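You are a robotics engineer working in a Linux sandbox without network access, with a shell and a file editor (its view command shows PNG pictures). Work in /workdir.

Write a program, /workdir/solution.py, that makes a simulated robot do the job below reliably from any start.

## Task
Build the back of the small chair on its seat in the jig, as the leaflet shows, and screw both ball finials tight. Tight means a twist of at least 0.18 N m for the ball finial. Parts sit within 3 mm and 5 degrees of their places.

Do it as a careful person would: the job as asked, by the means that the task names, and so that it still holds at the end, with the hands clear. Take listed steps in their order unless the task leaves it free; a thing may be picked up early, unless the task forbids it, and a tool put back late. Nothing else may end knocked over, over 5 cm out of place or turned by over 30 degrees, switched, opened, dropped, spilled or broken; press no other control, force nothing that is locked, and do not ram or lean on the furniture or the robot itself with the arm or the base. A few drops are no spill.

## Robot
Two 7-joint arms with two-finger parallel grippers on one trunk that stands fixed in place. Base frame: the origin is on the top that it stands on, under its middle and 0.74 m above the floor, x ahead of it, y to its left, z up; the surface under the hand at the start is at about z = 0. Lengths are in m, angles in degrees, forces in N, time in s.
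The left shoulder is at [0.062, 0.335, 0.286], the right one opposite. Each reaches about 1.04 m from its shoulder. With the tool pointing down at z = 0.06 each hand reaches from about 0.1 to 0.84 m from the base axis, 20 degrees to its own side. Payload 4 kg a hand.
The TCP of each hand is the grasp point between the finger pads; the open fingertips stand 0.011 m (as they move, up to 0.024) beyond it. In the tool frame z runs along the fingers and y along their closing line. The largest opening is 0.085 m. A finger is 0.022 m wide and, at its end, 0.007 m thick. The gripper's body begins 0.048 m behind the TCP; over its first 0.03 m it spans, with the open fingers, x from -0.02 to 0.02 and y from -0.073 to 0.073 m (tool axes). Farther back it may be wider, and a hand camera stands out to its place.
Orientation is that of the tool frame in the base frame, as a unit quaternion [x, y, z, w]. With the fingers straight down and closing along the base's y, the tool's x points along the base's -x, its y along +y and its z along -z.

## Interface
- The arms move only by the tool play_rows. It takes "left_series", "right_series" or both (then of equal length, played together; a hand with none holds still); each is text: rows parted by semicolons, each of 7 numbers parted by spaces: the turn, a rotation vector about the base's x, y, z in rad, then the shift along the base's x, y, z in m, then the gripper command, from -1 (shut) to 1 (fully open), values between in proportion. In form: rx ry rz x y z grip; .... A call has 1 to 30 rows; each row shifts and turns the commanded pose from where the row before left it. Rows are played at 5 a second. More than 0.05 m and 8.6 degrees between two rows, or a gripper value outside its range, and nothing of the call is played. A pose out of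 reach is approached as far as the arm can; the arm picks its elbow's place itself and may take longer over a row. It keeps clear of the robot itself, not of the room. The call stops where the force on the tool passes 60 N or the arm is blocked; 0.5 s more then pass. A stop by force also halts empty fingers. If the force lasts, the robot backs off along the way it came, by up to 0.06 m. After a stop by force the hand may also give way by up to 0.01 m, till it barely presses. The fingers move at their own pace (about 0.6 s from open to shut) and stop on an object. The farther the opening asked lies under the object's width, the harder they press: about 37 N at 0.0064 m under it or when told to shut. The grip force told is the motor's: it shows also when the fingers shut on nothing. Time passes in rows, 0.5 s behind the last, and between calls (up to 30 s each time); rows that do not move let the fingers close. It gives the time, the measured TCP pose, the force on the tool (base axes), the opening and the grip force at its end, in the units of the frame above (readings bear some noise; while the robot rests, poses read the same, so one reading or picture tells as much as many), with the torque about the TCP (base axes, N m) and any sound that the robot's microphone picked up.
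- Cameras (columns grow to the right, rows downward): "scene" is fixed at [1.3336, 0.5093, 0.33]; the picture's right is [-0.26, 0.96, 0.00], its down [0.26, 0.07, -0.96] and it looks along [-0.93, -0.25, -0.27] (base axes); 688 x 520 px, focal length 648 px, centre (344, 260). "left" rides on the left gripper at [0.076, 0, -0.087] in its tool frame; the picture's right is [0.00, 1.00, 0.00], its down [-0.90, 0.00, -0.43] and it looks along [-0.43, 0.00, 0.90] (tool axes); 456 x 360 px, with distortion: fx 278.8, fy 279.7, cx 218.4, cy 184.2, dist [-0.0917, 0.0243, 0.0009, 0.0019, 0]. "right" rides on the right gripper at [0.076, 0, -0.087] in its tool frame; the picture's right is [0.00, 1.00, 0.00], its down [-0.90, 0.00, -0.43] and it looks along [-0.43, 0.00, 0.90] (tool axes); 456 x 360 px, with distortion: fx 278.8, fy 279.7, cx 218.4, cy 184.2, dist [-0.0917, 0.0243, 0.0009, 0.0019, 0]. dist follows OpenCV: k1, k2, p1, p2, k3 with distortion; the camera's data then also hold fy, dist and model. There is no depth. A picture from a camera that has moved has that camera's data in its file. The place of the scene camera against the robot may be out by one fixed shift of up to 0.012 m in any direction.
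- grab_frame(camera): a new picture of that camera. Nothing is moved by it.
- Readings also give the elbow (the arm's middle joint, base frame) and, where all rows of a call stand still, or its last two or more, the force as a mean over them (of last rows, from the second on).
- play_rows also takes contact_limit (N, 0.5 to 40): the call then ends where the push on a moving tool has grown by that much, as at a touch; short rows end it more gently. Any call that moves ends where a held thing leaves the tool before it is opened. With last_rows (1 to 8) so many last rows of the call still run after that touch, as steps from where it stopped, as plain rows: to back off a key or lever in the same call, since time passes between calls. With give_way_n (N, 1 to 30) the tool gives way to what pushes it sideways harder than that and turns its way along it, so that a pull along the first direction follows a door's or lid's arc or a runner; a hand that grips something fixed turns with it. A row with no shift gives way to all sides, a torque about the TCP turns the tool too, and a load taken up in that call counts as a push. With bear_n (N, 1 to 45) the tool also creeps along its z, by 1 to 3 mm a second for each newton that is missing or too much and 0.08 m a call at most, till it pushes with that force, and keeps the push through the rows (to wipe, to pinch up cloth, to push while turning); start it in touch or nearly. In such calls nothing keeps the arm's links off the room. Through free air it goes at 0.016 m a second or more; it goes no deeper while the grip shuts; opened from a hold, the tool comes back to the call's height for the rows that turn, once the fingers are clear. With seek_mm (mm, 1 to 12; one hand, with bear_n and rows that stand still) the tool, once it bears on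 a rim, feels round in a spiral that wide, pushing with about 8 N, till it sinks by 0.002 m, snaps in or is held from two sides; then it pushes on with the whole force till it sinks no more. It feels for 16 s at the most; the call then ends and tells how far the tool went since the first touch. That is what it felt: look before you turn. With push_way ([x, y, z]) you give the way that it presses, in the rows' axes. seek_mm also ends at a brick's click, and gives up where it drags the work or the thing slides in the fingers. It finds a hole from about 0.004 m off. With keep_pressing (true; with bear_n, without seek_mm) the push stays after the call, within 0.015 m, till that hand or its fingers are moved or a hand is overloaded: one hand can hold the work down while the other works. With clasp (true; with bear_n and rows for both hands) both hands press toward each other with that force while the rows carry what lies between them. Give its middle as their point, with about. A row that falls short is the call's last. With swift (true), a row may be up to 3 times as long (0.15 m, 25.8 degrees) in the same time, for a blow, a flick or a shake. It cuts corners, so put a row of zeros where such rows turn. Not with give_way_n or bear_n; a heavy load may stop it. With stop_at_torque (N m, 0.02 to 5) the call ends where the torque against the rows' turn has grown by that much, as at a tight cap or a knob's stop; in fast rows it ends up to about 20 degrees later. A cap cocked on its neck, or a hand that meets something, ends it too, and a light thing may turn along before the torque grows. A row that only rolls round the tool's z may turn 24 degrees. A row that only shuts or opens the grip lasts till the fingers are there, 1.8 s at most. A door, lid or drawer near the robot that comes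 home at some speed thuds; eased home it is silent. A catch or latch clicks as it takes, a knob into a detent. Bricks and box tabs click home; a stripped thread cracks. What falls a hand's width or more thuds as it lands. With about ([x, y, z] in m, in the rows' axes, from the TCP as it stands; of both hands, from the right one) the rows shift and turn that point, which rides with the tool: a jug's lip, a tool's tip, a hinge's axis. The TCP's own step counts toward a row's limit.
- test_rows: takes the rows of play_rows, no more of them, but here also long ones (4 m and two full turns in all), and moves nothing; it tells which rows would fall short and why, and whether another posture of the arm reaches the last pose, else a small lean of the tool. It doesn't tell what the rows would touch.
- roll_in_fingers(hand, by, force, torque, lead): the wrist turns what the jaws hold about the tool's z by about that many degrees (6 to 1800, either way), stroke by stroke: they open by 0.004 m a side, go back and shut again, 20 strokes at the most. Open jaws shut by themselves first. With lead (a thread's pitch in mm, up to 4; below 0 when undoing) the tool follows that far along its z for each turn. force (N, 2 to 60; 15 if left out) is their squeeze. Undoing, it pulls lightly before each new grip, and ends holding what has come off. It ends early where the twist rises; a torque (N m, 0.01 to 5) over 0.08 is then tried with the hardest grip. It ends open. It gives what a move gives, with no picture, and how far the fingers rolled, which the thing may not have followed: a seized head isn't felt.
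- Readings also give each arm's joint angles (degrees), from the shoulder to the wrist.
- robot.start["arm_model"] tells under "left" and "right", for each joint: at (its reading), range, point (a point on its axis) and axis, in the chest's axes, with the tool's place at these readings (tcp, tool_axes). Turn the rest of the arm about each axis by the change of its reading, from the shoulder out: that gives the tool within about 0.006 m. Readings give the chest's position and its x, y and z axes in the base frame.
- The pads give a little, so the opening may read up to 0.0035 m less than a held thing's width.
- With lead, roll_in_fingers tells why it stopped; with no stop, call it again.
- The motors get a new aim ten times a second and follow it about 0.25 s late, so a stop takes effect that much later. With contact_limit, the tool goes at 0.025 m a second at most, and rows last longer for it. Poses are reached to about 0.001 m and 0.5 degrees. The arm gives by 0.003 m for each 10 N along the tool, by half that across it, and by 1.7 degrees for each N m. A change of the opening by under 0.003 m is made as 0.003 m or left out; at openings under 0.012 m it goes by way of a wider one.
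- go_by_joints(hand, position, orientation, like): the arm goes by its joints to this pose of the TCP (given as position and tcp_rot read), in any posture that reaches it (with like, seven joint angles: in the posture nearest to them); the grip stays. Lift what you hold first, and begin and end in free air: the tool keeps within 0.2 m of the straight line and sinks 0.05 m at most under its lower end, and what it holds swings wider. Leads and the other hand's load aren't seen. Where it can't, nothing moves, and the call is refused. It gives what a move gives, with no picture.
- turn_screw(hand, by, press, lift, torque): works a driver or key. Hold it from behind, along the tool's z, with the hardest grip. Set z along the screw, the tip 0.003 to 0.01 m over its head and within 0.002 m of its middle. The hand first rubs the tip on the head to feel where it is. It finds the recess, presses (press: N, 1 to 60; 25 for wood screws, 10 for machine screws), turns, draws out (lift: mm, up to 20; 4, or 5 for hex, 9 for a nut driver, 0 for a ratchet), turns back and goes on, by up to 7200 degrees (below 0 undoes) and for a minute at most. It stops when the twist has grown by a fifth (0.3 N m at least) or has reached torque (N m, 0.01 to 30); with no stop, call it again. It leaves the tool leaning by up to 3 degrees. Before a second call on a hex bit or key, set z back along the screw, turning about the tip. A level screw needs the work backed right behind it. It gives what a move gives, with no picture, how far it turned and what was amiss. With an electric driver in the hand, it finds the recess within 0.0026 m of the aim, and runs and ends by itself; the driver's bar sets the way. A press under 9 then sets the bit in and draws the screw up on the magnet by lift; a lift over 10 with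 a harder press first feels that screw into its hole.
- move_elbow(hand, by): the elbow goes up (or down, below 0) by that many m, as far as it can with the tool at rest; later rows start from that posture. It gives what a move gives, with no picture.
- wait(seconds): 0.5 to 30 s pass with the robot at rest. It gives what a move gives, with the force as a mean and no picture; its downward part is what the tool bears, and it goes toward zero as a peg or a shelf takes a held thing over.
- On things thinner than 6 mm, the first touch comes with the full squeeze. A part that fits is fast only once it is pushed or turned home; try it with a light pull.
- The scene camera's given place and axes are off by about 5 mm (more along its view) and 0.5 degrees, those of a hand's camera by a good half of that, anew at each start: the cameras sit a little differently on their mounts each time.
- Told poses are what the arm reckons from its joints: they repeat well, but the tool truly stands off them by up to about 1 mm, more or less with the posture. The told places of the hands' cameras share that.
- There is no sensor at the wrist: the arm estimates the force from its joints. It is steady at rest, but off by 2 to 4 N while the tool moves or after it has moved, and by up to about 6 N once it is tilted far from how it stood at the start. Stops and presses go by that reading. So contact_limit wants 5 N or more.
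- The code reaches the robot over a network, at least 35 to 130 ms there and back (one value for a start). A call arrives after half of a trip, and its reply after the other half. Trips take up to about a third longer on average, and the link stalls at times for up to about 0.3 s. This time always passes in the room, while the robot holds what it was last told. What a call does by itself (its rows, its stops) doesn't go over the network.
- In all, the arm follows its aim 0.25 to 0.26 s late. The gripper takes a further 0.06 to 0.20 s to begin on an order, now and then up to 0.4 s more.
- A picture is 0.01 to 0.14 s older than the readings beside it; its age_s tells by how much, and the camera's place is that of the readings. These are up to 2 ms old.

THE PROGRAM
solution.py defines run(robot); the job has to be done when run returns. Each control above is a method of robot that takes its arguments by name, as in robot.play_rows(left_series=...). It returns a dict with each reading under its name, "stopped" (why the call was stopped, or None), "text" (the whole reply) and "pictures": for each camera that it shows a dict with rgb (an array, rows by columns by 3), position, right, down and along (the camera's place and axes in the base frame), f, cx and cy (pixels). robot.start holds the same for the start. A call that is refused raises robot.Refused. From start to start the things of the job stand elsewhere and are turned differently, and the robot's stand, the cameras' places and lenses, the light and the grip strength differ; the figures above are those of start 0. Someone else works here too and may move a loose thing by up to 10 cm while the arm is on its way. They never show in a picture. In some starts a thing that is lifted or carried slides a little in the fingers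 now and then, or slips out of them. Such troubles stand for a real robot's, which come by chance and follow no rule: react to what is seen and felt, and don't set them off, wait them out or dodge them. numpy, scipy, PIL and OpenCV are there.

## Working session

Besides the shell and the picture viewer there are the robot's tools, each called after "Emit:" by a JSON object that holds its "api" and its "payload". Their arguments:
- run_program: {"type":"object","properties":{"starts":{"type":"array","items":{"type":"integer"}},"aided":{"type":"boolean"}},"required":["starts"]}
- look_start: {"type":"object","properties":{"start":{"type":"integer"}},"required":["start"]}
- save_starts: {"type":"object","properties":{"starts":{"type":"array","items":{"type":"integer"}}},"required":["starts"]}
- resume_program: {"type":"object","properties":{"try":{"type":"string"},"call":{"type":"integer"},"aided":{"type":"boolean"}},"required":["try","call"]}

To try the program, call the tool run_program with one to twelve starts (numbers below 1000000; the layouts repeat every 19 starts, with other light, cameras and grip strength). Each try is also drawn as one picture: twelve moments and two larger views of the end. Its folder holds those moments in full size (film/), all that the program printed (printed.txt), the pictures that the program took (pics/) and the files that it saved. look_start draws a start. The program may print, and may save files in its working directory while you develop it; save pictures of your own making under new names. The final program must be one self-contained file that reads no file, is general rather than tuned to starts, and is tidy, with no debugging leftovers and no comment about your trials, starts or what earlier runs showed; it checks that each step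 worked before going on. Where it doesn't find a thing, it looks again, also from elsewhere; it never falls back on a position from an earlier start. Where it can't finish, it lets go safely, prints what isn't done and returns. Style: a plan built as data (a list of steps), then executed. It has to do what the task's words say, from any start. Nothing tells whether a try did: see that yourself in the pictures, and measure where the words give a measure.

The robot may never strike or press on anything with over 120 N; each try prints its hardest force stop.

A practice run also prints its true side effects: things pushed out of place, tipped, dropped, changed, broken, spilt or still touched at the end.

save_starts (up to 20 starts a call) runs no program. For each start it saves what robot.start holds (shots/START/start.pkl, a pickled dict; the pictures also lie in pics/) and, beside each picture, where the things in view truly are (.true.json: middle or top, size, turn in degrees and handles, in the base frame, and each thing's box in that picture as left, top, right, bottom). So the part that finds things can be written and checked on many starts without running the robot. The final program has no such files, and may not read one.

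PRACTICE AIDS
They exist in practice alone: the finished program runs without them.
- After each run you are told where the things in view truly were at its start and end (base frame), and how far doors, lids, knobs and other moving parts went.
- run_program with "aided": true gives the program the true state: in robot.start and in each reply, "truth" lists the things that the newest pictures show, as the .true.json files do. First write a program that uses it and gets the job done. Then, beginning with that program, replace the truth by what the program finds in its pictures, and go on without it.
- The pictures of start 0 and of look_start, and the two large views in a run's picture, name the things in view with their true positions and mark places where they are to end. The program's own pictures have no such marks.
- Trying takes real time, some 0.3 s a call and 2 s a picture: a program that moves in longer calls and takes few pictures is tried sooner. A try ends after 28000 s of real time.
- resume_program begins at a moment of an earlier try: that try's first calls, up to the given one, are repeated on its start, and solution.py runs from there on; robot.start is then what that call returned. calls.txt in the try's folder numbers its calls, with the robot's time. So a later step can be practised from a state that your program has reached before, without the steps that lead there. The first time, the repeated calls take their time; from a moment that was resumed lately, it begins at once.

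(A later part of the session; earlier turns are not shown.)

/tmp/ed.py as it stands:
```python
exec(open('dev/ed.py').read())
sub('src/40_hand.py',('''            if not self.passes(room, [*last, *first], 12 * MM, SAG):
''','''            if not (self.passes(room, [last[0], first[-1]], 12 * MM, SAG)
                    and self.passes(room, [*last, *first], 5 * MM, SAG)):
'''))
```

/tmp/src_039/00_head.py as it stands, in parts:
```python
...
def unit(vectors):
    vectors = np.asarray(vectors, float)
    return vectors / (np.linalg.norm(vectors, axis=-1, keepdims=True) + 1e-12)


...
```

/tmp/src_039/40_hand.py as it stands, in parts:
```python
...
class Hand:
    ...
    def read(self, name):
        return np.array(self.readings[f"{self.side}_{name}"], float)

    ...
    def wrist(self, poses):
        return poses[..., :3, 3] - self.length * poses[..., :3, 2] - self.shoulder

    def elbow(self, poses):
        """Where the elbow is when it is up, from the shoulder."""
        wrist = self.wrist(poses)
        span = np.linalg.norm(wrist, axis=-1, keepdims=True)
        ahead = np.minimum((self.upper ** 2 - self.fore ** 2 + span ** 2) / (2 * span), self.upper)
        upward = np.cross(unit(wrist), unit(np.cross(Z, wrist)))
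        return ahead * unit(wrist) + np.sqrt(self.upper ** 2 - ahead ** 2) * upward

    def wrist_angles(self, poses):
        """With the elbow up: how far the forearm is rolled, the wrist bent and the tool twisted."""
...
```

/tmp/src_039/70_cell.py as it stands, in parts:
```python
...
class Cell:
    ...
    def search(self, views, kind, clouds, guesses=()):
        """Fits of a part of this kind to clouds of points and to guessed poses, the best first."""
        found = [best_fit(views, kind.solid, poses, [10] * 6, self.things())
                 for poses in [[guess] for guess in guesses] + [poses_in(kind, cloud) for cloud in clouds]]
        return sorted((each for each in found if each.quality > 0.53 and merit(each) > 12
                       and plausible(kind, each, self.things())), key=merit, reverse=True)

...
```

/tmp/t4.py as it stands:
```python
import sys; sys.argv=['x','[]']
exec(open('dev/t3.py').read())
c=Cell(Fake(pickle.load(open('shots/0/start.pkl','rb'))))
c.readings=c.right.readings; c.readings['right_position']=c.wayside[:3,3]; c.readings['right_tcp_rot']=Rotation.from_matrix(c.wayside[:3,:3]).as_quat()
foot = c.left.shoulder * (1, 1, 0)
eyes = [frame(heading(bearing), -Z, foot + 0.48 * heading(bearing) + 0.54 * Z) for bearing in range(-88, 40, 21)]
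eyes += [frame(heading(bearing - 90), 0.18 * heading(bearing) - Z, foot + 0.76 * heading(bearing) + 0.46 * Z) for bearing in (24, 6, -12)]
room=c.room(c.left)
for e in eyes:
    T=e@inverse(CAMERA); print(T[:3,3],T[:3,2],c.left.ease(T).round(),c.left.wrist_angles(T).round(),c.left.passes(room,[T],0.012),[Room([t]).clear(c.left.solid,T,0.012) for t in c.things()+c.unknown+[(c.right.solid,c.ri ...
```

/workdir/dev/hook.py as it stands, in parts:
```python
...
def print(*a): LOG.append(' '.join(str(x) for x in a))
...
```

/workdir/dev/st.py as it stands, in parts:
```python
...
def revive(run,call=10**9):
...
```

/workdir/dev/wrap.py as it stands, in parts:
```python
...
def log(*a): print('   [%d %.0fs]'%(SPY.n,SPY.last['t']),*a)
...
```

```bash
cd /workdir; cat src/30_sight.py; cat dev/mk.sh dev/inj.py dev/links.py
```

```text
# ---------------------------------------------------------------------------------- sight

CAMERA = frame(Y, (-0.43, 0, 0.903), (0.076, 0, -0.0865))  # in the tool frame


class Mount:
    """A hand camera's faults: how far it sits from its told place, in its own axes, and its colour cast."""

    def __init__(self):
        self.error, self.cast, self.dusk = np.zeros(6), 0.0, 0.0


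def small_move(six):
    return shift(*six[:3]) @ turn(six[3:])


def covered(eye, points, things):
    """Which points are hidden from the eye by these things."""
    hidden = np.zeros(len(points), bool)
    for solid, pose in things:
        hidden |= solid.depth(carry(inverse(pose), eye), (points - eye) @ pose[:3, :3]) < 0.995
    return hidden


class View:
    """A picture, freed of its distortion, with the hands as they stood when it was taken."""

    def __init__(self, picture, mount, tool, hands):
        self.lens = np.array([[picture["f"], 0, picture["cx"]],
                              [0, picture.get("fy", picture["f"]), picture["cy"]], [0, 0, 1.0]])
        self.height, self.width = picture["rgb"].shape[:2]
        source = cv2.initUndistortRectifyMap(self.lens, np.array(picture.get("dist", [0.0] * 5), float),
                                             None, self.lens, (self.width, self.height), cv2.CV_32FC1)
        self.rgb = cv2.remap(np.asarray(picture["rgb"], np.uint8), *source, cv2.INTER_CUBIC,
                             borderMode=cv2.BORDER_REPLICATE)
        red, green, blue = cv2.split(cv2.GaussianBlur(self.rgb.astype(np.float32), (0, 0), 0.7))
        self.warmth = (red - blue) / (red + blue + 20)
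        self.redness = np.log((red + 10) * (blue + 10) / (green + 10) ** 2)
        self.light = np.log((red + green + blue) / 3 + 10)
        self.told = frame(picture["right"], picture["along"], carry(tool, CAMERA[:3, 3]))
        self.mount, self.hands = mount, hands

    @property
    def pose(self):
        return self.told @ small_move(self.mount.error)

    @property
    def wood(self):
        return self.warmth > self.mount.cast + 0.085

    @property
    def blue(self):
        return self.warmth < self.mount.cast - 0.08

    @property
    def dark_wood(self):
        return self.wood & (self.redness > np.median(self.redness[self.blue | ~self.blue.any()]) - 0.03)

    @property
    def white(self):
        return ~self.wood & ~self.blue & (self.light > self.mount.dusk)

    def project(self, points):
        """Pixels of points, and whether they lie in the picture."""
        seen = carry(inverse(self.pose), points) @ self.lens.T
        pixels = seen[..., :2] / np.maximum(seen[..., 2:], 0.01)
        inside = (pixels > 3).all(-1) & (pixels < (self.width - 4, self.height - 4)).all(-1)
        return pixels, inside & (seen[..., 2] > 0.02)

    def mask(self, things, grow=0):
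        """Where these things stand in the picture."""
        mask = np.zeros((self.height, self.width), np.uint8)
        for solid, pose in things:
            for piece in solid.pieces:
                corners = carry(pose, piece)
                if carry(inverse(self.pose), corners)[:, 2].min() > 0.01:
                    outline = cv2.convexHull(np.round(self.project(corners)[0]).astype(np.int32))
                    cv2.fillConvexPoly(mask, outline, 1)
        return (cv2.erode if grow < 0 else cv2.dilate)(mask, np.ones((2 * abs(grow) + 1,) * 2, np.uint8)) > 0

    def contour(self, solid, pose, others):
        """The visible points of a solid's outline and inner edges, their pixels and ways, and which are inner.

        The ways lead out of the solid's picture, or from light into shade.
        """
        eye = carry(inverse(pose), self.pose[:3, 3])
        facing = np.einsum("nij,nj->ni", solid.edges[:, 2:], eye - solid.edges[:, 0]) > 0
        edges = solid.edges[facing[:, 0] != facing[:, 1]]
        lit = edges[:, 2:][facing[facing[:, 0] != facing[:, 1]]] @ pose[2, :3] > 0.7
        rays = edges[:, 0] - eye
        out = unit(np.cross(edges[:, 1], rays))
        out *= np.sign((out * (edges[:, 2] + edges[:, 3])).sum(1, keepdims=True))
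        free = solid.depth(eye, rays + 0.3 * MM * out) > 1 + 4 * MM / np.linalg.norm(rays, axis=1)
        inner = np.vstack([solid.rims, solid.creases])
        bend = inner[:, 2] - inner[:, 3]
        shade = bend * -(bend @ pose[2, :3])[:, None]
        shade[:len(solid.rims)] = np.cross(solid.rims[:, 2], solid.rims[:, 1])
        slant = np.einsum("nij,nj->ni", inner[:, 2:], unit(eye - inner[:, 0])).min(1)
        shown = (slant > np.where(bend.any(1), 0.12, 0.5)) & (np.linalg.norm(shade, axis=1) > 0.7)
        shown &= solid.depth(eye, inner[:, 0] - eye) > 0.99
        points, along = np.vstack([edges[free], inner[shown]])[:, :2].swapaxes(0, 1)
        pixels, inside = self.project(carry(pose, points))
        tangent = self.project(carry(pose, points + MM * along))[0] - pixels
        normals = unit(tangent) @ [[0, 1], [-1, 0]]
        outward = self.project(carry(pose, points + MM * np.vstack([out[free], shade[shown]])))[0] - pixels
        normals *= np.sign((normals * outward).sum(1, keepdims=True))
        keep = inside & ~covered(self.pose[:3, 3], carry(pose, points), [*others, *self.hands])
        if len(solid.creases):  # a lit face doesn't show against other wood
            columns, rows = np.round(pixels[keep] + 3 * normals[keep]).astype(int).T
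            keep[keep] = ~(np.r_[lit[free], [False] * shown.sum()].astype(bool)[keep] & self.wood[rows, columns])
        return points[keep], pixels[keep], normals[keep], np.flatnonzero(keep) >= free.sum()

    def edges_near(self, pixels, normals, inner, reach):
        """For each pixel: how far along its normal the likeliest edge lies, and how sharp that is."""
        steps = np.arange(-reach - 1, reach + 1.01, 0.5)
        spots = (pixels[:, None] + steps[:, None] * normals[:, None]).astype(np.float32)
        sideways = (normals @ [[0, 1], [-1, 0]])[:, None].astype(np.float32)
        warmth, light = (sum(cv2.remap(image, spots + side * sideways, None, cv2.INTER_CUBIC,
                                       borderMode=cv2.BORDER_REPLICATE) for side in (-1, 0, 1)) / 3
                         for image in (self.warmth, self.light))
        cooler, dimmer, shaded = (profile[:, :-2] - profile[:, 2:] for profile in
                                  (warmth, light, np.exp(light - light.mean(1, keepdims=True))))
        sharp = np.where(inner[:, None], 0.3 * np.maximum(shaded, 0), np.maximum(cooler, 0) + 0.3 * np.abs(dimmer))
        before, here, after = sharp[:, :-2], sharp[:, 1:-1], sharp[:, 2:]
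        steps = steps[2:-2]
        peaks = here * ((here >= before) & (here > after))
        best = np.argmax(peaks * np.exp(-(steps / reach) ** 2), axis=1)
        pick = np.arange(len(best)), best
        bend = np.minimum(before[pick] - 2 * here[pick] + after[pick], -1e-6)
        return steps[best] + np.clip(0.25 * (before[pick] - after[pick]) / bend, -0.5, 0.5), peaks[pick]


Fit = namedtuple("Fit", "pose quality count")


def fit(views, solid, start, slack, others=(), about=None, reaches=(6, 4, 3, 2, 2), aim=False):
    """Move a solid till its outline lies on the edges in all views.

    slack tells how far it may be off (three lengths in mm, three angles) in the frame about.
    With aim, the turn of the views' camera on its mount is fitted along with it.
    """
    about = start @ shift(*solid.middle) if about is None else about
    local = inverse(about) @ start
    mount = views[0].mount
    sigma = np.r_[np.multiply(slack[:3], MM), np.radians(slack[3:]), [0.005 * aim] * 3] + 1e-7
    move, errors, sharpness = np.zeros(6), [], []
    for reach in reaches:
        matches = []
        for view in views:
            points, pixels, normals, inner = view.contour(solid, about @ small_move(move) @ local, others)
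            if len(points):
                offsets, sharp = view.edges_near(pixels, normals, inner, reach)
                lines = np.column_stack([normals, -(normals * pixels).sum(1) - offsets]) @ view.lens
                matches.append((view, carry(local, points), lines, sharp))
        if not matches:
            return Fit(start, 0.0, 0)
        for _ in range(3):
            stiffness = np.diag(sigma ** -2)
            pull = stiffness @ np.r_[move, mount.error[3:] * aim]
            errors, sharpness = [], []
            for view, points, lines, sharp in matches:
                into_camera = inverse(view.pose) @ about
                moved = carry(small_move(move), points)
                seen = carry(into_camera, moved)
                error = (lines * seen).sum(1) / seen[:, 2]
                by_camera = lines / seen[:, 2:]
                by_solid = by_camera @ into_camera[:3, :3]
                slope = np.hstack([by_solid, np.cross(moved - move[:3], by_solid), -np.cross(seen, by_camera)])
                weight = np.minimum(sharp / 0.06, 1) ** 2 / (1 + (error / (0.3 * reach)) ** 2) ** 2
                stiffness += slope.T @ (slope * weight[:, None])
                pull += slope.T @ (weight * error)
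                errors.append(error)
                sharpness.append(sharp)
            step = np.linalg.solve(stiffness, pull)
            move -= step[:6]
            mount.error[3:] -= step[6:] * aim
    errors, sharpness = np.concatenate(errors), np.concatenate(sharpness)
    quality = np.mean(np.exp(-(errors / 1.2) ** 2) * np.clip(sharpness / 0.025, 0, 1))
    return Fit(about @ small_move(move) @ local, float(quality), len(errors))


def calibrate(views, jig, slack):
    """Learn how a camera sits: its place from its open fingers, its turn from the jig, which is fitted too."""
    last, light = views[-1], np.mean([view.light for view in views], axis=0)
    tool = last.told @ inverse(CAMERA)
    for step in (1.5 * MM, 0.3 * MM, 0.1 * MM):
        offsets = step * np.array(box(*[range(-8, 9)] * 3))
        sides = carry(tool, [PAD_EDGES[0] + side * max(0.7 * step, 0.45 * MM) * PAD_EDGES[1] for side in (-1, 1)])
        dark, bright = (cv2.remap(light, last.project(side - offsets[:, None] @ last.pose[:3, :3].T)[0].astype(np.float32),
                                  None, cv2.INTER_LINEAR, borderMode=cv2.BORDER_REPLICATE) for side in sides)
        last.mount.error[:3] += offsets[np.argmax(np.tanh((bright - dark) / 0.3).mean(1))]
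        found = fit(views, JIG, jig, slack, reaches=(9, 6, 4, 3, 2, 2), aim=True)
    return found
#!/bin/sh
cd /workdir; cat src/*.py dev/hook.py dev/wrap.py "$@" > solution.py; python3 -m py_compile solution.py && echo built

# ---- fault injection
INJECT={POST:1,RAIL:1,CREST:2,SPINDLE:1,SPLAT:2,FINIAL:1}; ROWS={POST:28,RAIL:65,SPINDLE:42,SPLAT:36,CREST:60,FINIAL:55}; LANE=1; SCREW=False
RNG=None; COUNT=[None]; DROPS={}; POLICY=['']
def J(c,p): return (carry(inverse(c.jig),p)*1000).round().astype(int)
_shift_part=Cell.shift_part; _carry_low=Cell.carry_low
def carry_low(c,h,p,hold):
    if POLICY[0]=='lane': _carry_low(c,h,p,hold)
Cell.carry_low=carry_low
def shift_part(c,h,p,way,watched=False):
    global RNG,CELL
    CELL=c
    if RNG is None: RNG=np.random.default_rng(int(np.sum(SPY.start['pictures']['scene']['rgb'])))
    POLICY[0]='lane' if RNG.random()<LANE else 'high'
    COUNT[0]=int(RNG.integers(3,ROWS[p.kind])) if watched and DROPS.get(p,0)<INJECT.get(p.kind,0) else None
    try: return _shift_part(c,h,p,way,watched)
    finally: COUNT[0]=None
Cell.shift_part=shift_part
_watch=Cell.watch
def watch(c,p):
    COUNT[0]=None; _watch(c,p)
Cell.watch=watch
_play=Hand.play
def play(h,poses,**o):
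    if h.load and COUNT[0] is not None and not o:
        if COUNT[0]<len(poses):
            n=COUNT[0]; COUNT[0]=None; p=h.load; DROPS[p]=DROPS.get(p,0)+1
            k=max(0,n-20)
            if k: _play(h,poses[:k])
            rows=h.series(poses[k:n+2])[h.side+'_series'].split('; '); g=2*min(h.width+(22 if h.load.kind is POST else 6),85)/85-1
            rows=[r if i<n-k else r.rsplit(' ',1)[0]+' %.4f'%g for i,r in enumerate(rows)]
            h.call('play_rows',**{h.side+'_series':'; '.join(rows)}); h.aim=h.pose
            at=J(CELL,p.pose[:3,3]); h.call('wait',seconds=6)
            T=SPY.grab_frame(camera='scene')['truth']; SHOTS.pop()
            T=[t for t in T if kind_of(t['name']) is p.kind and not any(o is not p and np.linalg.norm(carry(o.pose,o.kind.solid.middle)-t['centre'])<0.012 for o in CELL.parts)]
            print('DROP',p.kind.name,POLICY[0],'row',n,'at',at,'->',[(J(CELL,np.array(t['centre'])).tolist(),t['tilt']) for t in T])
            if any(t['centre'][2]<-0.1 and tuple(t['centre']) not in GONE for t in T): p.gone=True; GONE.update(tuple(t['centre']) for t in T if t['centre'][2]<-0.1)
            poses=[h.aim]*4
        else: COUNT[0]-=len(poses)
    return _play(h,poses,**o)
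GONE=set()
Hand.play=play
def _found(c,o,b,p,g):
    if o and b: print('FOUND',p.kind.name,J(c,carry(p.pose,p.kind.solid.middle)),'up',(inverse(c.jig)@p.pose)[:3,2].round(2))
    if o: p.was_lost=False
wrap(Cell,'confirm',_found,lambda c,p,g:getattr(p,'was_lost',False))
wrap(Part,'lose',lambda p,o,b:setattr(p,'was_lost',True))
if not SCREW:
    def screw_on(c,kind,spot,thread):
        goal=c.jig@place(*spot); part=c.next_part(kind,goal); c.set_in(part,goal,thread*MM); part.built=True
    PLAN[:]=[Step(s.title,screw_on,s.arguments) if s.action is Cell.screw_on else s for s in PLAN[:-1]]
def carry_out(cell, step):
    nowhere=0
    for _ in range(ATTEMPTS):
        try:
            cell.let_go(); step.action(cell, *step.arguments); print(f"done: {step.title}"); return True
        except (Setback, cell.robot.Refused) as setback:
            print(f"{step.title}: {setback}"); nowhere+='nowhere' in str(setback) or 'no way' in str(setback)
        if nowhere>1 or any(getattr(p,'gone',0) and not p.built for p in cell.parts): break
    if not step.arguments or step.arguments[0] in (POST,RAIL): return False
    p=cell.next_part(step.arguments[0],cell.jig@place(*step.arguments[1]))
    p=next((o for o in cell.parts if o in DROPS and not o.built),p); p.built=True; print('GIVEN UP',step.title); return True
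def save_shots():
    pickle.dump(SHOTS,open('shots.pkl','wb')); open('log.txt','w').write('\n'.join(LOG)+'\n')

wrap(Cell,'nudge',lambda c,o,b,p:log('nudged',p.kind.name,b,'->',J(c,carry(p.pose,p.kind.solid.middle))),lambda c,p:J(c,carry(p.pose,p.kind.solid.middle)))
wrap(Cell,'hand_over',lambda c,o,b,p,*a:log('handed over',p.kind.name),lambda c,p,*a:log('hand over',p.kind.name))
# how near the arm links came to things at each picture
import sys; RUNS=sys.argv[1:]; sys.argv=['x']
exec(open('dev/st.py').read())
def seg(P,a,b):
    t=np.clip((P-a)@(b-a)/((b-a)@(b-a)),0,1); return np.linalg.norm(P-a-t[:,None]*(b-a),axis=1).min()
for run in RUNS:
    c,S=revive(run); ST=pickle.load(open(f'runs/{run}/states.pkl','rb')); out=[]
    for s in S:
        n=int(s['tag']); st=[x for x in ST if x['n']<=n]
        if not st: continue
        c.left.readings.update(s['read'])
        things=[('leaf',LEAFLET,c.fixtures[2][1]),('mast',MAST,shift())]+[(p[0],KINDS[p[0]].solid,p[1]) for p in st[-1]['parts'] if p[4]]
        for h in c.hands:
            e=h.read('elbow'); w=h.wrist(h.pose)+h.shoulder; up=h.elbow(h.pose)+h.shoulder
            for nm,so,po in things:
                P=carry(po,so.skin)
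                for ln,a,b,a2,b2 in(('upper',h.shoulder,e,h.shoulder,up),('fore',e,w,up,w)):
                    d=seg(P,a,b)
                    if d<0.085: out.append((d,'%d %s %s-%s %.0f (up %.0f) dev %.0f'%(n,h.side[0],ln,nm,d*1000,seg(P,a2,b2)*1000,np.linalg.norm(e-up)*1000)))
    print(run,[o[1] for o in sorted(out)[:4]],flush=True)
```

```bash
cd /workdir; cat dev/st.py dev/hook.py dev/wrap.py dev/ed.py dev/lg.py dev/res.py; grep -c move_elbow runs/036_start1*/calls.txt; grep -h move_elbow runs/036_start12[0-3]/calls.txt | head -20
```

```text
# offline: rebuild a Cell from a run's saved state.  c,S=revive(run,call)
exec(open('dev/t4.py').read().split("if __name__")[0])
KINDS={k.name:k for k in (POST,SPINDLE,SPLAT,RAIL,CREST,FINIAL)}
_w=open('dev/wrap.py').read(); exec(_w[_w.index('def restore'):_w.index("wrap(Cell,'next_part'")])
class Fake:
    class Refused(Exception): pass
    def __init__(s,st): s.start=st
def revive(run,call=10**9):
    S=load(run); n=int(run.split('start')[1])%19
    st=pickle.load(open(f'shots/{n}/start.pkl','rb'))
    s=[s for s in pickle.load(open(f'runs/{run}/states.pkl','rb')) if s['n']<=call][-1]
    c=Cell(Fake(st)); restore(c,s)
    c.left.readings.update([x for x in S if int(x['tag'])<=call][-1]['read'])
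    for h in c.hands: h.aim=h.pose
    return c,S

# ---- dev hooks
import pickle, time
np.set_printoptions(precision=2, suppress=True, linewidth=220)
SHOTS=[]; LOG=[]; say=print
def print(*a): LOG.append(' '.join(str(x) for x in a))
class Spy:
    def __init__(s,robot):
        s.robot=robot; s.start=robot.start; s.Refused=robot.Refused; s.last=dict(robot.start); s.n=0; s.truth=robot.start.get('truth'); s.text=''
    def __getattr__(s,name):
        def f(**k):
            s.n+=1
            out=getattr(s.robot,name)(**k); s.text=out['text']
            if name=='grab_frame':
                s.last.update(out)
                pic=dict(out['pictures'][k['camera']]); pic['png']=cv2.imencode('.png',np.asarray(pic.pop('rgb'),np.uint8))[1]
                SHOTS.append(dict(pic=pic,cam=k['camera'],tag=str(s.n),truth=out.get('truth'),read={a:b for a,b in s.last.items() if a not in('pictures','text','truth','arm_model')}))
            elif name=='test_rows':
                if 'every row' not in out['text']: print('   [%d] test_rows:'%s.n,out['text'][:160].replace('\n',' | '))
            else:
                s.last.update(out)
                if name not in('play_rows','wait'): print('   [%d] %s'%(s.n,name),out['stopped'],out['text'].split('chest axes')[-1].split('\n',1)[-1][:200].replace('\n',' | ') if name!='go_by_joints' else '')
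                elif out['stopped'] and 'contact_limit' not in k: print('   [%d] STOP'%s.n,out['stopped'][:200])
            if out.get('truth'): s.truth=out['truth']
            return out
        return f
def save_shots():
    pickle.dump(SHOTS,open('shots.pkl','wb')); open('log.txt','w').write('\n'.join(LOG)+'\n')
    say(' | '.join(l[:90] for l in LOG if l[:1]!=' ' and not l.startswith(('done','stopped')))[-600:])

# ---- dev wrapper
import traceback
VERBOSE=False
def kind_of(n): return POST if 'post' in n else SPINDLE if 'spindle' in n else SPLAT if 'splat' in n else RAIL if 'lower' in n else CREST if 'crest' in n else FINIAL if 'finial' in n else None
def terr(kind,pose):
    best=None
    for t in SPY.truth or []:
        if kind_of(t['name']) is kind:
            d=carry(pose,kind.solid.middle)-np.array(t['centre'])
            if best is None or np.linalg.norm(d)<best[0]: best=(np.linalg.norm(d),'err%s tilt%s/%.0f'%((d*1000).round(1),t.get('tilt'),np.degrees(np.arccos(np.clip(pose[2,2],-1,1)))))
    return best[1] if best else ''
def log(*a): print('   [%d %.0fs]'%(SPY.n,SPY.last['t']),*a)
def wrap(cls,name,after=None,before=None):
    f=getattr(cls,name)
    def g(self,*a,**k):
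        b=before(self,*a,**k) if before else None
        out=f(self,*a,**k)
        if after: after(self,out,b,*a,**k)
        return out
    setattr(cls,name,g)
LASTFIT=[None]
_best_fit=best_fit
def best_fit(*a,**k):
    LASTFIT[0]=_best_fit(*a,**k); return LASTFIT[0]
def q(): return 'q%.2f n%d'%LASTFIT[0][1:]
def _survey(c,*_):
    log('jig',(c.jig[:3,3]*1000).round(1),'yaw %.2f'%azimuth(c.jig[:3,0]),'rack',(carry(inverse(c.jig),c.rack[:3,3])*1000).round(1),'%.2f'%azimuth(c.rack[:3,0]),'lost',[p.kind.name for p in c.parts if p.lost_at is not None])
    for h in c.hands: log(h.side,(h.mount.error[:3]*1000).round(1),np.degrees(h.mount.error[3:]).round(2),'cast %.2f'%h.mount.cast)
wrap(Cell,'post_lookout',_survey)
wrap(Cell,'confirm',lambda c,o,b,p,g:log('confirm',p.kind.name,o,q(),terr(p.kind,p.pose)))
wrap(Cell,'watch',lambda c,o,b,p,*a:log('watch',q(),'seen',((LASTFIT[0].pose-b)[:3,3]*1000).round(1),'%.1f'%apart(LASTFIT[0].pose,b)[1],'MOVED' if apart(p.pose,b)[0]>1e-4 else '',terr(p.kind,p.pose)),lambda c,p,*a:p.pose)
wrap(Cell,'inspect',lambda c,o,b,p,goal,*a:log('inspect',q(),'off',(np.array(p.off(goal))*(1000,1000,1)).round(1),terr(p.kind,p.pose)))
wrap(Cell,'pick',lambda c,o,b,h,p,hold:log('picked',p.kind.name,'tilt %.0f cost %.1f open %d width %.1f'%(np.degrees(np.arccos(np.clip(-h.pose[2,2],-1,1))),hold.cost,hold.opening,h.width)))
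wrap(Cell,"search",lambda c,o,b,v,k,*g:log('search',k.name,[('%.2f'%f.quality,f.count) for f in o[:3]]))
wrap(Cell,'lower',lambda c,o,b,h,p,hold,a:log('lower',a,'h %.1f of %.0f'%(o*1000,hold.lead*1000),'w %.1f'%h.width))
wrap(Hand,'screw',lambda h,o,b:log('screw',o,'q7 %.0f'%h.read('joint angles')[6],'w %.1f'%h.width))
_follow=Hand.follow
def follow(h,path):
    q0=h.read('joint angles')
    try: _follow(h,path)
    except Setback as e:
        log('follow failed',len(path),'goal',path[-1][:3,3],path[-1][:3,2],'miss',((h.pose-path[-1])[:3,3]*1000).round(1),'%.1f'%apart(h.pose,path[-1])[1],'q',q0.round(),h.read('joint angles').round(),'min ease %.0f'%h.ease(np.array(path),180).min(),SPY.text.split('chest axes')[-1].split('\n',1)[-1][:200].replace('\n',' | '))
        raise
Hand.follow=follow
_shut=Cell.shut_on
def shut_on(c,h,p,hold):
    w=[]; j=h.jaws
    def jaws(o): j(o); w.append(round(h.width,1))
    h.jaws=jaws
    try: return _shut(c,h,p,hold)
    except Setback: log('shut widths',w,'expected',hold.grasp.width,'miss',((h.pose-hold.pose@hold.grasp.pose)[:3,3]*1000).round(1)); raise
    finally: del h.jaws
Cell.shut_on=shut_on
STATES=[]
KINDS={k.name:k for k in (POST,SPINDLE,SPLAT,RAIL,CREST,FINIAL)}
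def snap(c,*a):
    if c.lookout is None: return
    STATES.append(dict(n=SPY.n,jig=c.jig,rack=c.rack,leaflet=c.fixtures[2][1],table=c.table.corners[ConvexHull(c.table.corners).vertices]/MM,lookout=c.lookout,
        mounts=[(h.mount.error.copy(),h.mount.cast) for h in c.hands],shunned=list(c.shunned),parts=[(p.kind.name,p.rest,p.sure,p.lost_at,p.built) for p in c.parts]))
def restore(c,s):
    c.jig,c.rack,c.lookout,c.shunned,c.unknown=s['jig'],s['rack'],s['lookout'],list(s['shunned']),[]
    c.table=Solid([s['table']],spacing=1000); c.fixtures=[(JIG,c.jig),(RACK,c.rack),(LEAFLET,s['leaflet'])]
    for h,(e,cast) in zip(c.hands,s['mounts']): h.mount.error,h.mount.cast=e.copy(),cast
    c.parts=[]
    for n,rest,sure,lost,built in s['parts']:
        p=Part(KINDS[n],rest,sure); p.lost_at,p.built=lost,built; c.parts.append(p)
wrap(Cell,'next_part',None,snap)
_run=run
def run(robot):
    global SPY
    SPY=Spy(robot)
    try: _run(SPY)
    except Exception: print(traceback.format_exc()[-1500:])
    log('end; cpu %.0f'%time.process_time())
    save_shots(); pickle.dump(STATES,open('states.pkl','wb'))
def sub(f,*pairs):
    f='/workdir/'+f; s=open(f).read()
    for a,b in pairs:
        if isinstance(a,tuple):
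            i=s.index(a[0]); j=s.index(a[1],i) if a[1] else len(s); s=s[:i]+b+s[j:]
        else:
            assert s.count(a)==1,(f,a,s.count(a)); s=s.replace(a,b)
    open(f,'w').write(s)
# compact log: runs of 'lower' lines folded
import sys,re
for run in sys.argv[1].split(','):
    out=[];acc=[]
    for l in open(f'/workdir/runs/{run}/log.txt').read().split('\n'):
        m=re.match(r'\s+\[(\d+) \d+s\] lower \((.*?)\) h (\S+) of (\d+)',l)
        if m:
            if not acc: acc=['   [%s] lower/%s:'%(m[1],m[4])]
            acc.append(m[3]); continue
        if acc: out.append(' '.join(acc)); acc=[]
        if 'go_by_joints None' in l or 'roll_in_fingers' in l: continue
        out.append(re.sub(r' +',' ',l)[:170])
    a,b=(int(x) for x in (sys.argv[2:4] or (0,9999)))
    print(run); print('\n'.join(out[a:b]))
# res.py RUN CALL [steps]: build a dev solution that goes on from the last saved state at or before CALL
import sys,pickle,subprocess,numpy as np
run,call=sys.argv[1],int(sys.argv[2]); steps=int(sys.argv[3]) if len(sys.argv)>3 else 99
s=[s for s in pickle.load(open(f'/workdir/runs/{run}/states.pkl','rb')) if s['n']<=call][-1]
np.set_printoptions(threshold=10**6,precision=7,suppress=True,linewidth=10**6)
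open('/tmp/extra.py','w').write(f'''
from numpy import array, float32
STATE={s!r}
_done=sum(p[4] for p in STATE['parts'])
def _res(c): restore(c,STATE); [log('mount',h.mount.error) for h in c.hands[:0]]
PLAN[:]=[Step('restore',_res,()),*PLAN[1+_done:][:{steps}]]
''')
subprocess.run(['/workdir/dev/mk.sh','/tmp/extra.py',*sys.argv[4:]]); print('resume at call',s['n'])
runs/036_start120/calls.txt:2
runs/036_start121/calls.txt:5
runs/036_start122/calls.txt:1
runs/036_start123/calls.txt:5
runs/036_start124/calls.txt:6
runs/036_start125/calls.txt:2
runs/036_start126/calls.txt:1
runs/036_start127/calls.txt:1
runs/036_start128/calls.txt:17
runs/036_start129/calls.txt:1
runs/036_start130/calls.txt:4
runs/036_start131/calls.txt:2
446 695.6 s move_elbow
563 855.1 s move_elbow
6 12.6 s move_elbow
236 392.9 s move_elbow
372 599.0 s move_elbow
380 619.7 s move_elbow
419 679.2 s move_elbow
436 701.1 s move_elbow
6 11.4 s move_elbow
81 145.0 s move_elbow
556 951.4 s move_elbow
645 1270.0 s move_elbow
697 1358.5 s move_elbow
```

```bash
cd /workdir; grep -h move_elbow runs/036_start128/log.txt runs/039_start13[49]/log.txt runs/039_start141/log.txt | cut -c1-220 | head -30
cat > dev/swv.py <<'E'
import sys; RUNS=sys.argv[1:]; sys.argv=['x']
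exec(open('dev/st.py').read())
A=[]
for run in RUNS:
    c,S=revive(run)
    for s in S:
        c.left.readings.update(s['read'])
        h=c.left if s['cam']=='left' else c.right
        w=h.wrist(h.pose); e=h.read('elbow')-h.shoulder; up=h.elbow(h.pose)
        sw=np.degrees(np.arccos(np.clip(unit(np.cross(w,up))@unit(np.cross(w,e)),-1,1)))
        A.append((s['cam']=='left',sw,np.linalg.norm(e-up)*1000,(up[2]-e[2])*1000,np.linalg.norm(w)*1000,e[2]*1000+286))
A=np.array(A); np.set_printoptions(precision=0,suppress=True,linewidth=200)
for side in (1,0):
    B=A[A[:,0]==side]; print(len(B)); print(np.percentile(B[:,1:],[10,50,75,90,95,99,100],axis=0).T)
    for lo,hi in ((0,600),(600,700),(700,760),(760,800),(800,900)):
        C=B[(B[:,4]>=lo)&(B[:,4]<hi)]
        if len(C): print(lo,hi,len(C),'swivel',np.percentile(C[:,1],[50,75,90,100]),'drop',np.percentile(C[:,3],[50,75,90,100]),'elbow z',np.percentile(C[:,5],[0,10,50]))
print(c.left.upper,c.left.fore)
E
OMP_NUM_THREADS=1 python3 dev/swv.py 036_start12{0..9} 039_start13{4,9} 039_start141
```

```text
   [489] move_elbow None : [[1.0, 0.0, 0.0], [0.0, 1.0, 0.0], [0.0, 0.0, 1.0]]
   [495] move_elbow None : [[1.0, 0.0, 0.0], [0.0, 1.0, 0.0], [0.0, 0.0, 1.0]]
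   [498] move_elbow None : [[1.0, 0.0, 0.0], [0.0, 1.0, 0.0], [0.0, 0.0, 1.0]]
   [504] move_elbow None : [[1.0, 0.0, 0.0], [0.0, 1.0, 0.0], [0.0, 0.0, 1.0]]
   [506] move_elbow None : [[1.0, 0.0, 0.0], [0.0, 1.0, 0.0], [0.0, 0.0, 1.0]]
   [511] move_elbow None : [[1.0, 0.0, 0.0], [0.0, 1.0, 0.0], [0.0, 0.0, 1.0]]
   [513] move_elbow None : [[1.0, 0.0, 0.0], [0.0, 1.0, 0.0], [0.0, 0.0, 1.0]]
   [516] move_elbow None : [[1.0, 0.0, 0.0], [0.0, 1.0, 0.0], [0.0, 0.0, 1.0]]
   [518] move_elbow None : [[1.0, 0.0, 0.0], [0.0, 1.0, 0.0], [0.0, 0.0, 1.0]]
   [522] move_elbow None : [[1.0, 0.0, 0.0], [0.0, 1.0, 0.0], [0.0, 0.0, 1.0]]
   [524] move_elbow None : [[1.0, 0.0, 0.0], [0.0, 1.0, 0.0], [0.0, 0.0, 1.0]]
   [528] move_elbow None : [[1.0, 0.0, 0.0], [0.0, 1.0, 0.0], [0.0, 0.0, 1.0]]
   [530] move_elbow None : [[1.0, 0.0, 0.0], [0.0, 1.0, 0.0], [0.0, 0.0, 1.0]]
   [533] move_elbow None : [[1.0, 0.0, 0.0], [0.0, 1.0, 0.0], [0.0, 0.0, 1.0]]
   [535] move_elbow None : [[1.0, 0.0, 0.0], [0.0, 1.0, 0.0], [0.0, 0.0, 1.0]]
   [541] move_elbow None : [[1.0, 0.0, 0.0], [0.0, 1.0, 0.0], [0.0, 0.0, 1.0]]
   [548] move_elbow None : [[1.0, 0.0, 0.0], [0.0, 1.0, 0.0], [0.0, 0.0, 1.0]]
   [444] move_elbow None : [[1.0, 0.0, 0.0], [0.0, 1.0, 0.0], [0.0, 0.0, 1.0]]
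   [636] move_elbow None : [[1.0, 0.0, 0.0], [0.0, 1.0, 0.0], [0.0, 0.0, 1.0]]
   [1564] move_elbow None hardest press of base, trunk or arm so far: 65 N | stops so far: 1
   [1589] move_elbow None hardest press of base, trunk or arm so far: 65 N | stops so far: 1
   [1750] move_elbow None hardest press of base, trunk or arm so far: 65 N | stops so far: 1
   [191] move_elbow None : [[1.0, 0.0, 0.0], [0.0, 1.0, 0.0], [0.0, 0.0, 1.0]]
   [257] move_elbow None : [[1.0, 0.0, 0.0], [0.0, 1.0, 0.0], [0.0, 0.0, 1.0]]
   [647] move_elbow None : [[1.0, 0.0, 0.0], [0.0, 1.0, 0.0], [0.0, 0.0, 1.0]]
   [744] move_elbow None : [[1.0, 0.0, 0.0], [0.0, 1.0, 0.0], [0.0, 0.0, 1.0]]
   [940] move_elbow None : [[1.0, 0.0, 0.0], [0.0, 1.0, 0.0], [0.0, 0.0, 1.0]]
   [1352] move_elbow None : [[1.0, 0.0, 0.0], [0.0, 1.0, 0.0], [0.0, 0.0, 1.0]]
   [244] move_elbow None : [[1.0, 0.0, 0.0], [0.0, 1.0, 0.0], [0.0, 0.0, 1.0]]
   [398] move_elbow None : [[1.0, 0.0, 0.0], [0.0, 1.0, 0.0], [0.0, 0.0, 1.0]]
1656
[[  1.   7.  15.  24.  29.  44.  68.]
 [  4.  27.  57.  95. 124. 174. 318.]
 [ -0.   3.   8.  18.  27.  56. 126.]
 [354. 516. 611. 659. 676. 707. 723.]
 [529. 655. 697. 705. 706. 707. 708.]]
0 600 1189 swivel [ 6. 13. 23. 68.] drop [  2.   7.  19. 126.] elbow z [436. 577. 676.]
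600 700 436 swivel [ 9. 17. 25. 57.] drop [ 4.  9. 17. 89.] elbow z [358. 473. 596.]
700 760 31 swivel [12. 22. 28. 44.] drop [ 7. 12. 15. 30.] elbow z [326. 404. 432.]
351
[[  3.   4.   5.   8.  11.  20.  20.]
 [ 13.  16.  19.  37.  45.  90.  91.]
 [  1.   2.   2.   3.   5.  13.  13.]
 [495. 563. 565. 565. 616. 622. 623.]
 [631. 633. 652. 666. 667. 667. 698.]]
0 600 331 swivel [ 4.  5.  8. 20.] drop [ 2.  2.  3. 13.] elbow z [629. 631. 633.]
600 700 20 swivel [ 4.  5.  8. 13.] drop [1. 2. 3. 6.] elbow z [598. 601. 633.]
0.42084696743590777 0.3143874361357336
```

```bash
cd /workdir; cat > /tmp/a.py <<'E'
import sys; sys.argv=['x']
exec(open('dev/st.py').read())
np.set_printoptions(precision=0,suppress=True,linewidth=200)
for run,a,b in (('036_start128',470,560),('039_start134',1480,1600),('039_start139',900,1400),('039_start141',0,9999)):
    c,S=revive(run); print(run)
    for s in S:
        if s['cam']!='left' or not a<int(s['tag'])<b: continue
        c.left.readings.update(s['read']); h=c.left
        w=h.wrist(h.pose); e=h.read('elbow')-h.shoulder; up=h.elbow(h.pose)
        sw=np.degrees(np.arccos(np.clip(unit(np.cross(w,up))@unit(np.cross(w,e)),-1,1)))
        if sw>27: print(s['tag'],'sw %.0f span %.0f'%(sw,np.linalg.norm(w)*1000),'q',h.read('joint angles'),'wa',h.wrist_angles(h.pose),'elb',(e+h.shoulder)*1000,(up+h.shoulder)*1000)
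print(c.robot.start['arm_model']['left']['range'])
E
OMP_NUM_THREADS=1 python3 /tmp/a.py
```

```text
036_start128
482 sw 40 span 506 q [ 28.  63.  47.  96.  -7.  -2. -50.] wa [ 105.   34. -140.] elb [397. 160. 472.] [401. 329. 532.]
502 sw 68 span 444 q [ -45.   46. -111.  106. -160.  -74.   51.] wa [ 29.  80. -68.] elb [263. 553. 580.] [ 72. 332. 706.]
545 sw 55 span 433 q [ -50.   39. -105.  108. -169.  -70.   63.] wa [ 30.  79. -67.] elb [216. 538. 617.] [ 71. 332. 706.]
039_start134
1497 sw 28 span 584 q [  57.   39.   44.   76.  -12.   90. -135.] wa [   9.   89. -155.] elb [213. 110. 610.] [261. 199. 635.]
1562 sw 56 span 603 q [-44.  64. -63.  68.  12.  92. 110.] wa [ 28.  97. 145.] elb [324. 596. 477.] [362. 429. 566.]
1587 sw 57 span 623 q [-43.  66. -63.  62.  13.  96. 111.] wa [ 28. 100. 144.] elb [334. 596. 464.] [372. 438. 551.]
039_start139
938 sw 44 span 553 q [ 34.  45. -62.  83.  40.  76. 111.] wa [  0.  65. 143.] elb [308. 172. 587.] [144. 134. 645.]
1198 sw 39 span 568 q [-46.  65. -43.  78.  -8.  51. 103.] wa [ 51.  64. 131.] elb [320. 607. 467.] [379. 477. 519.]
1238 sw 28 span 530 q [ 11.  50.  38.  90. -82.  49. -80.] wa [ 54.  28. -95.] elb [382. 275. 551.] [356. 390. 579.]
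1241 sw 31 span 713 q [ -1.  70.  35.  30. -52.  92. -71.] wa [ 20.  86. -80.] elb [456. 346. 428.] [447. 392. 438.]
1245 sw 32 span 533 q [ 33.  55.  41.  90. -37.  15.  -8.] wa [ 62.  24. -91.] elb [356. 147. 522.] [375. 277. 558.]
1276 sw 30 span 448 q [ 73.  31.  60. 109.  19.  27. -68.] wa [  61.   46. -104.] elb [132. 123. 645.] [191. 252. 676.]
1298 sw 48 span 696 q [  33.   74.   52.   41.  -16.   77. -117.] wa [  33.   80. -136.] elb [403. 114. 400.] [429. 201. 434.]
1375 sw 28 span 686 q [ -5.  65. -29.  43.  32.  96.  15.] wa [ 9. 93. 25.] elb [437. 369. 469.] [430. 308. 482.]
039_start141
167 sw 45 span 611 q [-35.  72. -47.  66.   3.  99. 130.] wa [ 27. 104. 157.] elb [382. 565. 421.] [422. 430. 484.]
182 sw 46 span 611 q [-35.  74. -47.  66.   4.  98. 130.] wa [ 26. 102. 158.] elb [386. 566. 407.] [428. 432. 470.]
234 sw 31 span 613 q [ 10.  52. -38.  67.  21. 104. -16.] wa [  2. 101.   3.] elb [387. 282. 547.] [334. 194. 575.]
241 sw 34 span 589 q [ 21.  50. -44.  74.  31. 104.  -6.] wa [ 9. 96. 15.] elb [362. 219. 557.] [272. 138. 593.]
348 sw 30 span 509 q [-10.  55. -37.  92. -15.  60. 128.] wa [ 42.  72. 150.] elb [394. 397. 532.] [366. 270. 570.]
391 sw 44 span 539 q [-12.  63. -51.  85.   1.  69. 111.] wa [ 37.  79. 143.] elb [422. 414. 483.] [376. 251. 554.]
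429 sw 29 span 630 q [ -8.  56.  36.  62. -57.  95. -45.] wa [ 32.  82. -58.] elb [406. 382. 520.] [368. 463. 545.]
803 sw 30 span 425 q [-60.  48. -41. 109.  -4.  24.  80.] wa [ 57.  38. 127.] elb [210. 600. 571.] [287. 476. 613.]
843 sw 40 span 507 q [ 43.  42. -62.  94.  39.  69.  36.] wa [ 0. 59. 70.] elb [268. 149. 604.] [ 98. 144. 660.]
926 sw 28 span 635 q [  7.  47.  38.  61. -47. 109. -36.] wa [ 27.  98. -50.] elb [368. 297. 571.] [348. 380. 592.]
929 sw 34 span 560 q [  71.   27.   70.   83.  -25.   87. -122.] wa [   0.   81. -148.] elb [133. 148. 659.] [172. 276. 688.]
949 sw 53 span 628 q [-21.  77. -53.  62.   2.  90. 118.] wa [ 39.  99. 146.] elb [439. 486. 382.] [447. 339. 458.]
1326 sw 28 span 702 q [-11.  47.  36.  34. -26. 104. -90.] wa [   0.  100. -100.] elb [364. 394. 569.] [341. 437. 584.]
1350 sw 29 span 520 q [   1.   46.   42.   91.  -57.   47. -114.] wa [  16.   32. -144.] elb [365. 334. 576.] [310. 443. 608.]
1561 sw 32 span 655 q [  48.   70.   36.   56.   12.   66. -102.] wa [  46.   75. -119.] elb [332.  43. 429.] [381. 117. 453.]
1592 sw 29 span 563 q [  40.   59.   35.   82.   17.   50. -106.] wa [  49.   62. -129.] elb [341. 102. 501.] [382. 206. 528.]
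[[-175.0, 175.0], [-126.0, 126.0], [-175.0, 175.0], [2.0, 145.0], [-175.0, 175.0], [-117.0, 117.0], [-175.0, 175.0]]
```

```bash
cd /workdir; python3 - <<'E'
import re,glob,collections,numpy as np
D=collections.defaultdict(list)
for f in glob.glob('runs/03[4-9]_start*/log.txt'):
    kind=None
    for l in open(f):
        m=re.search(r'picked (\S+)',l)
        if m: kind=m[1]
        m=re.search(r'lower \((.*?)\) h (\S+) of (\d+)',l)
        if m and m[1]!='0, 5.5' and 0<int(m[3])<30 and float(m[2])<0.3*int(m[3]): D[kind,int(m[3])].append(float(m[2]))
for k in sorted(D): print(k,len(D[k]),np.percentile(D[k],[0,2,10,50,90,100]).round(1), sorted(D[k])[:5])
E
```

```text
('finial', 4) 55 [-6.2 -0.4 -0.3 -0.1  0.1  0.4] [-6.2, -0.4, -0.4, -0.4, -0.3]
('post', 18) 71 [-24.4 -20.   -0.3   0.    0.3   1.3] [-24.4, -23.0, -15.4, -3.5, -0.4]
('spindle', 12) 123 [-13.1 -12.6  -0.3   0.    0.2   0.3] [-13.1, -12.8, -12.6, -12.6, -11.8]
('splat', 12) 28 [-0.4 -0.3 -0.3  0.   0.1  0.2] [-0.4, -0.3, -0.3, -0.3, -0.2]
```

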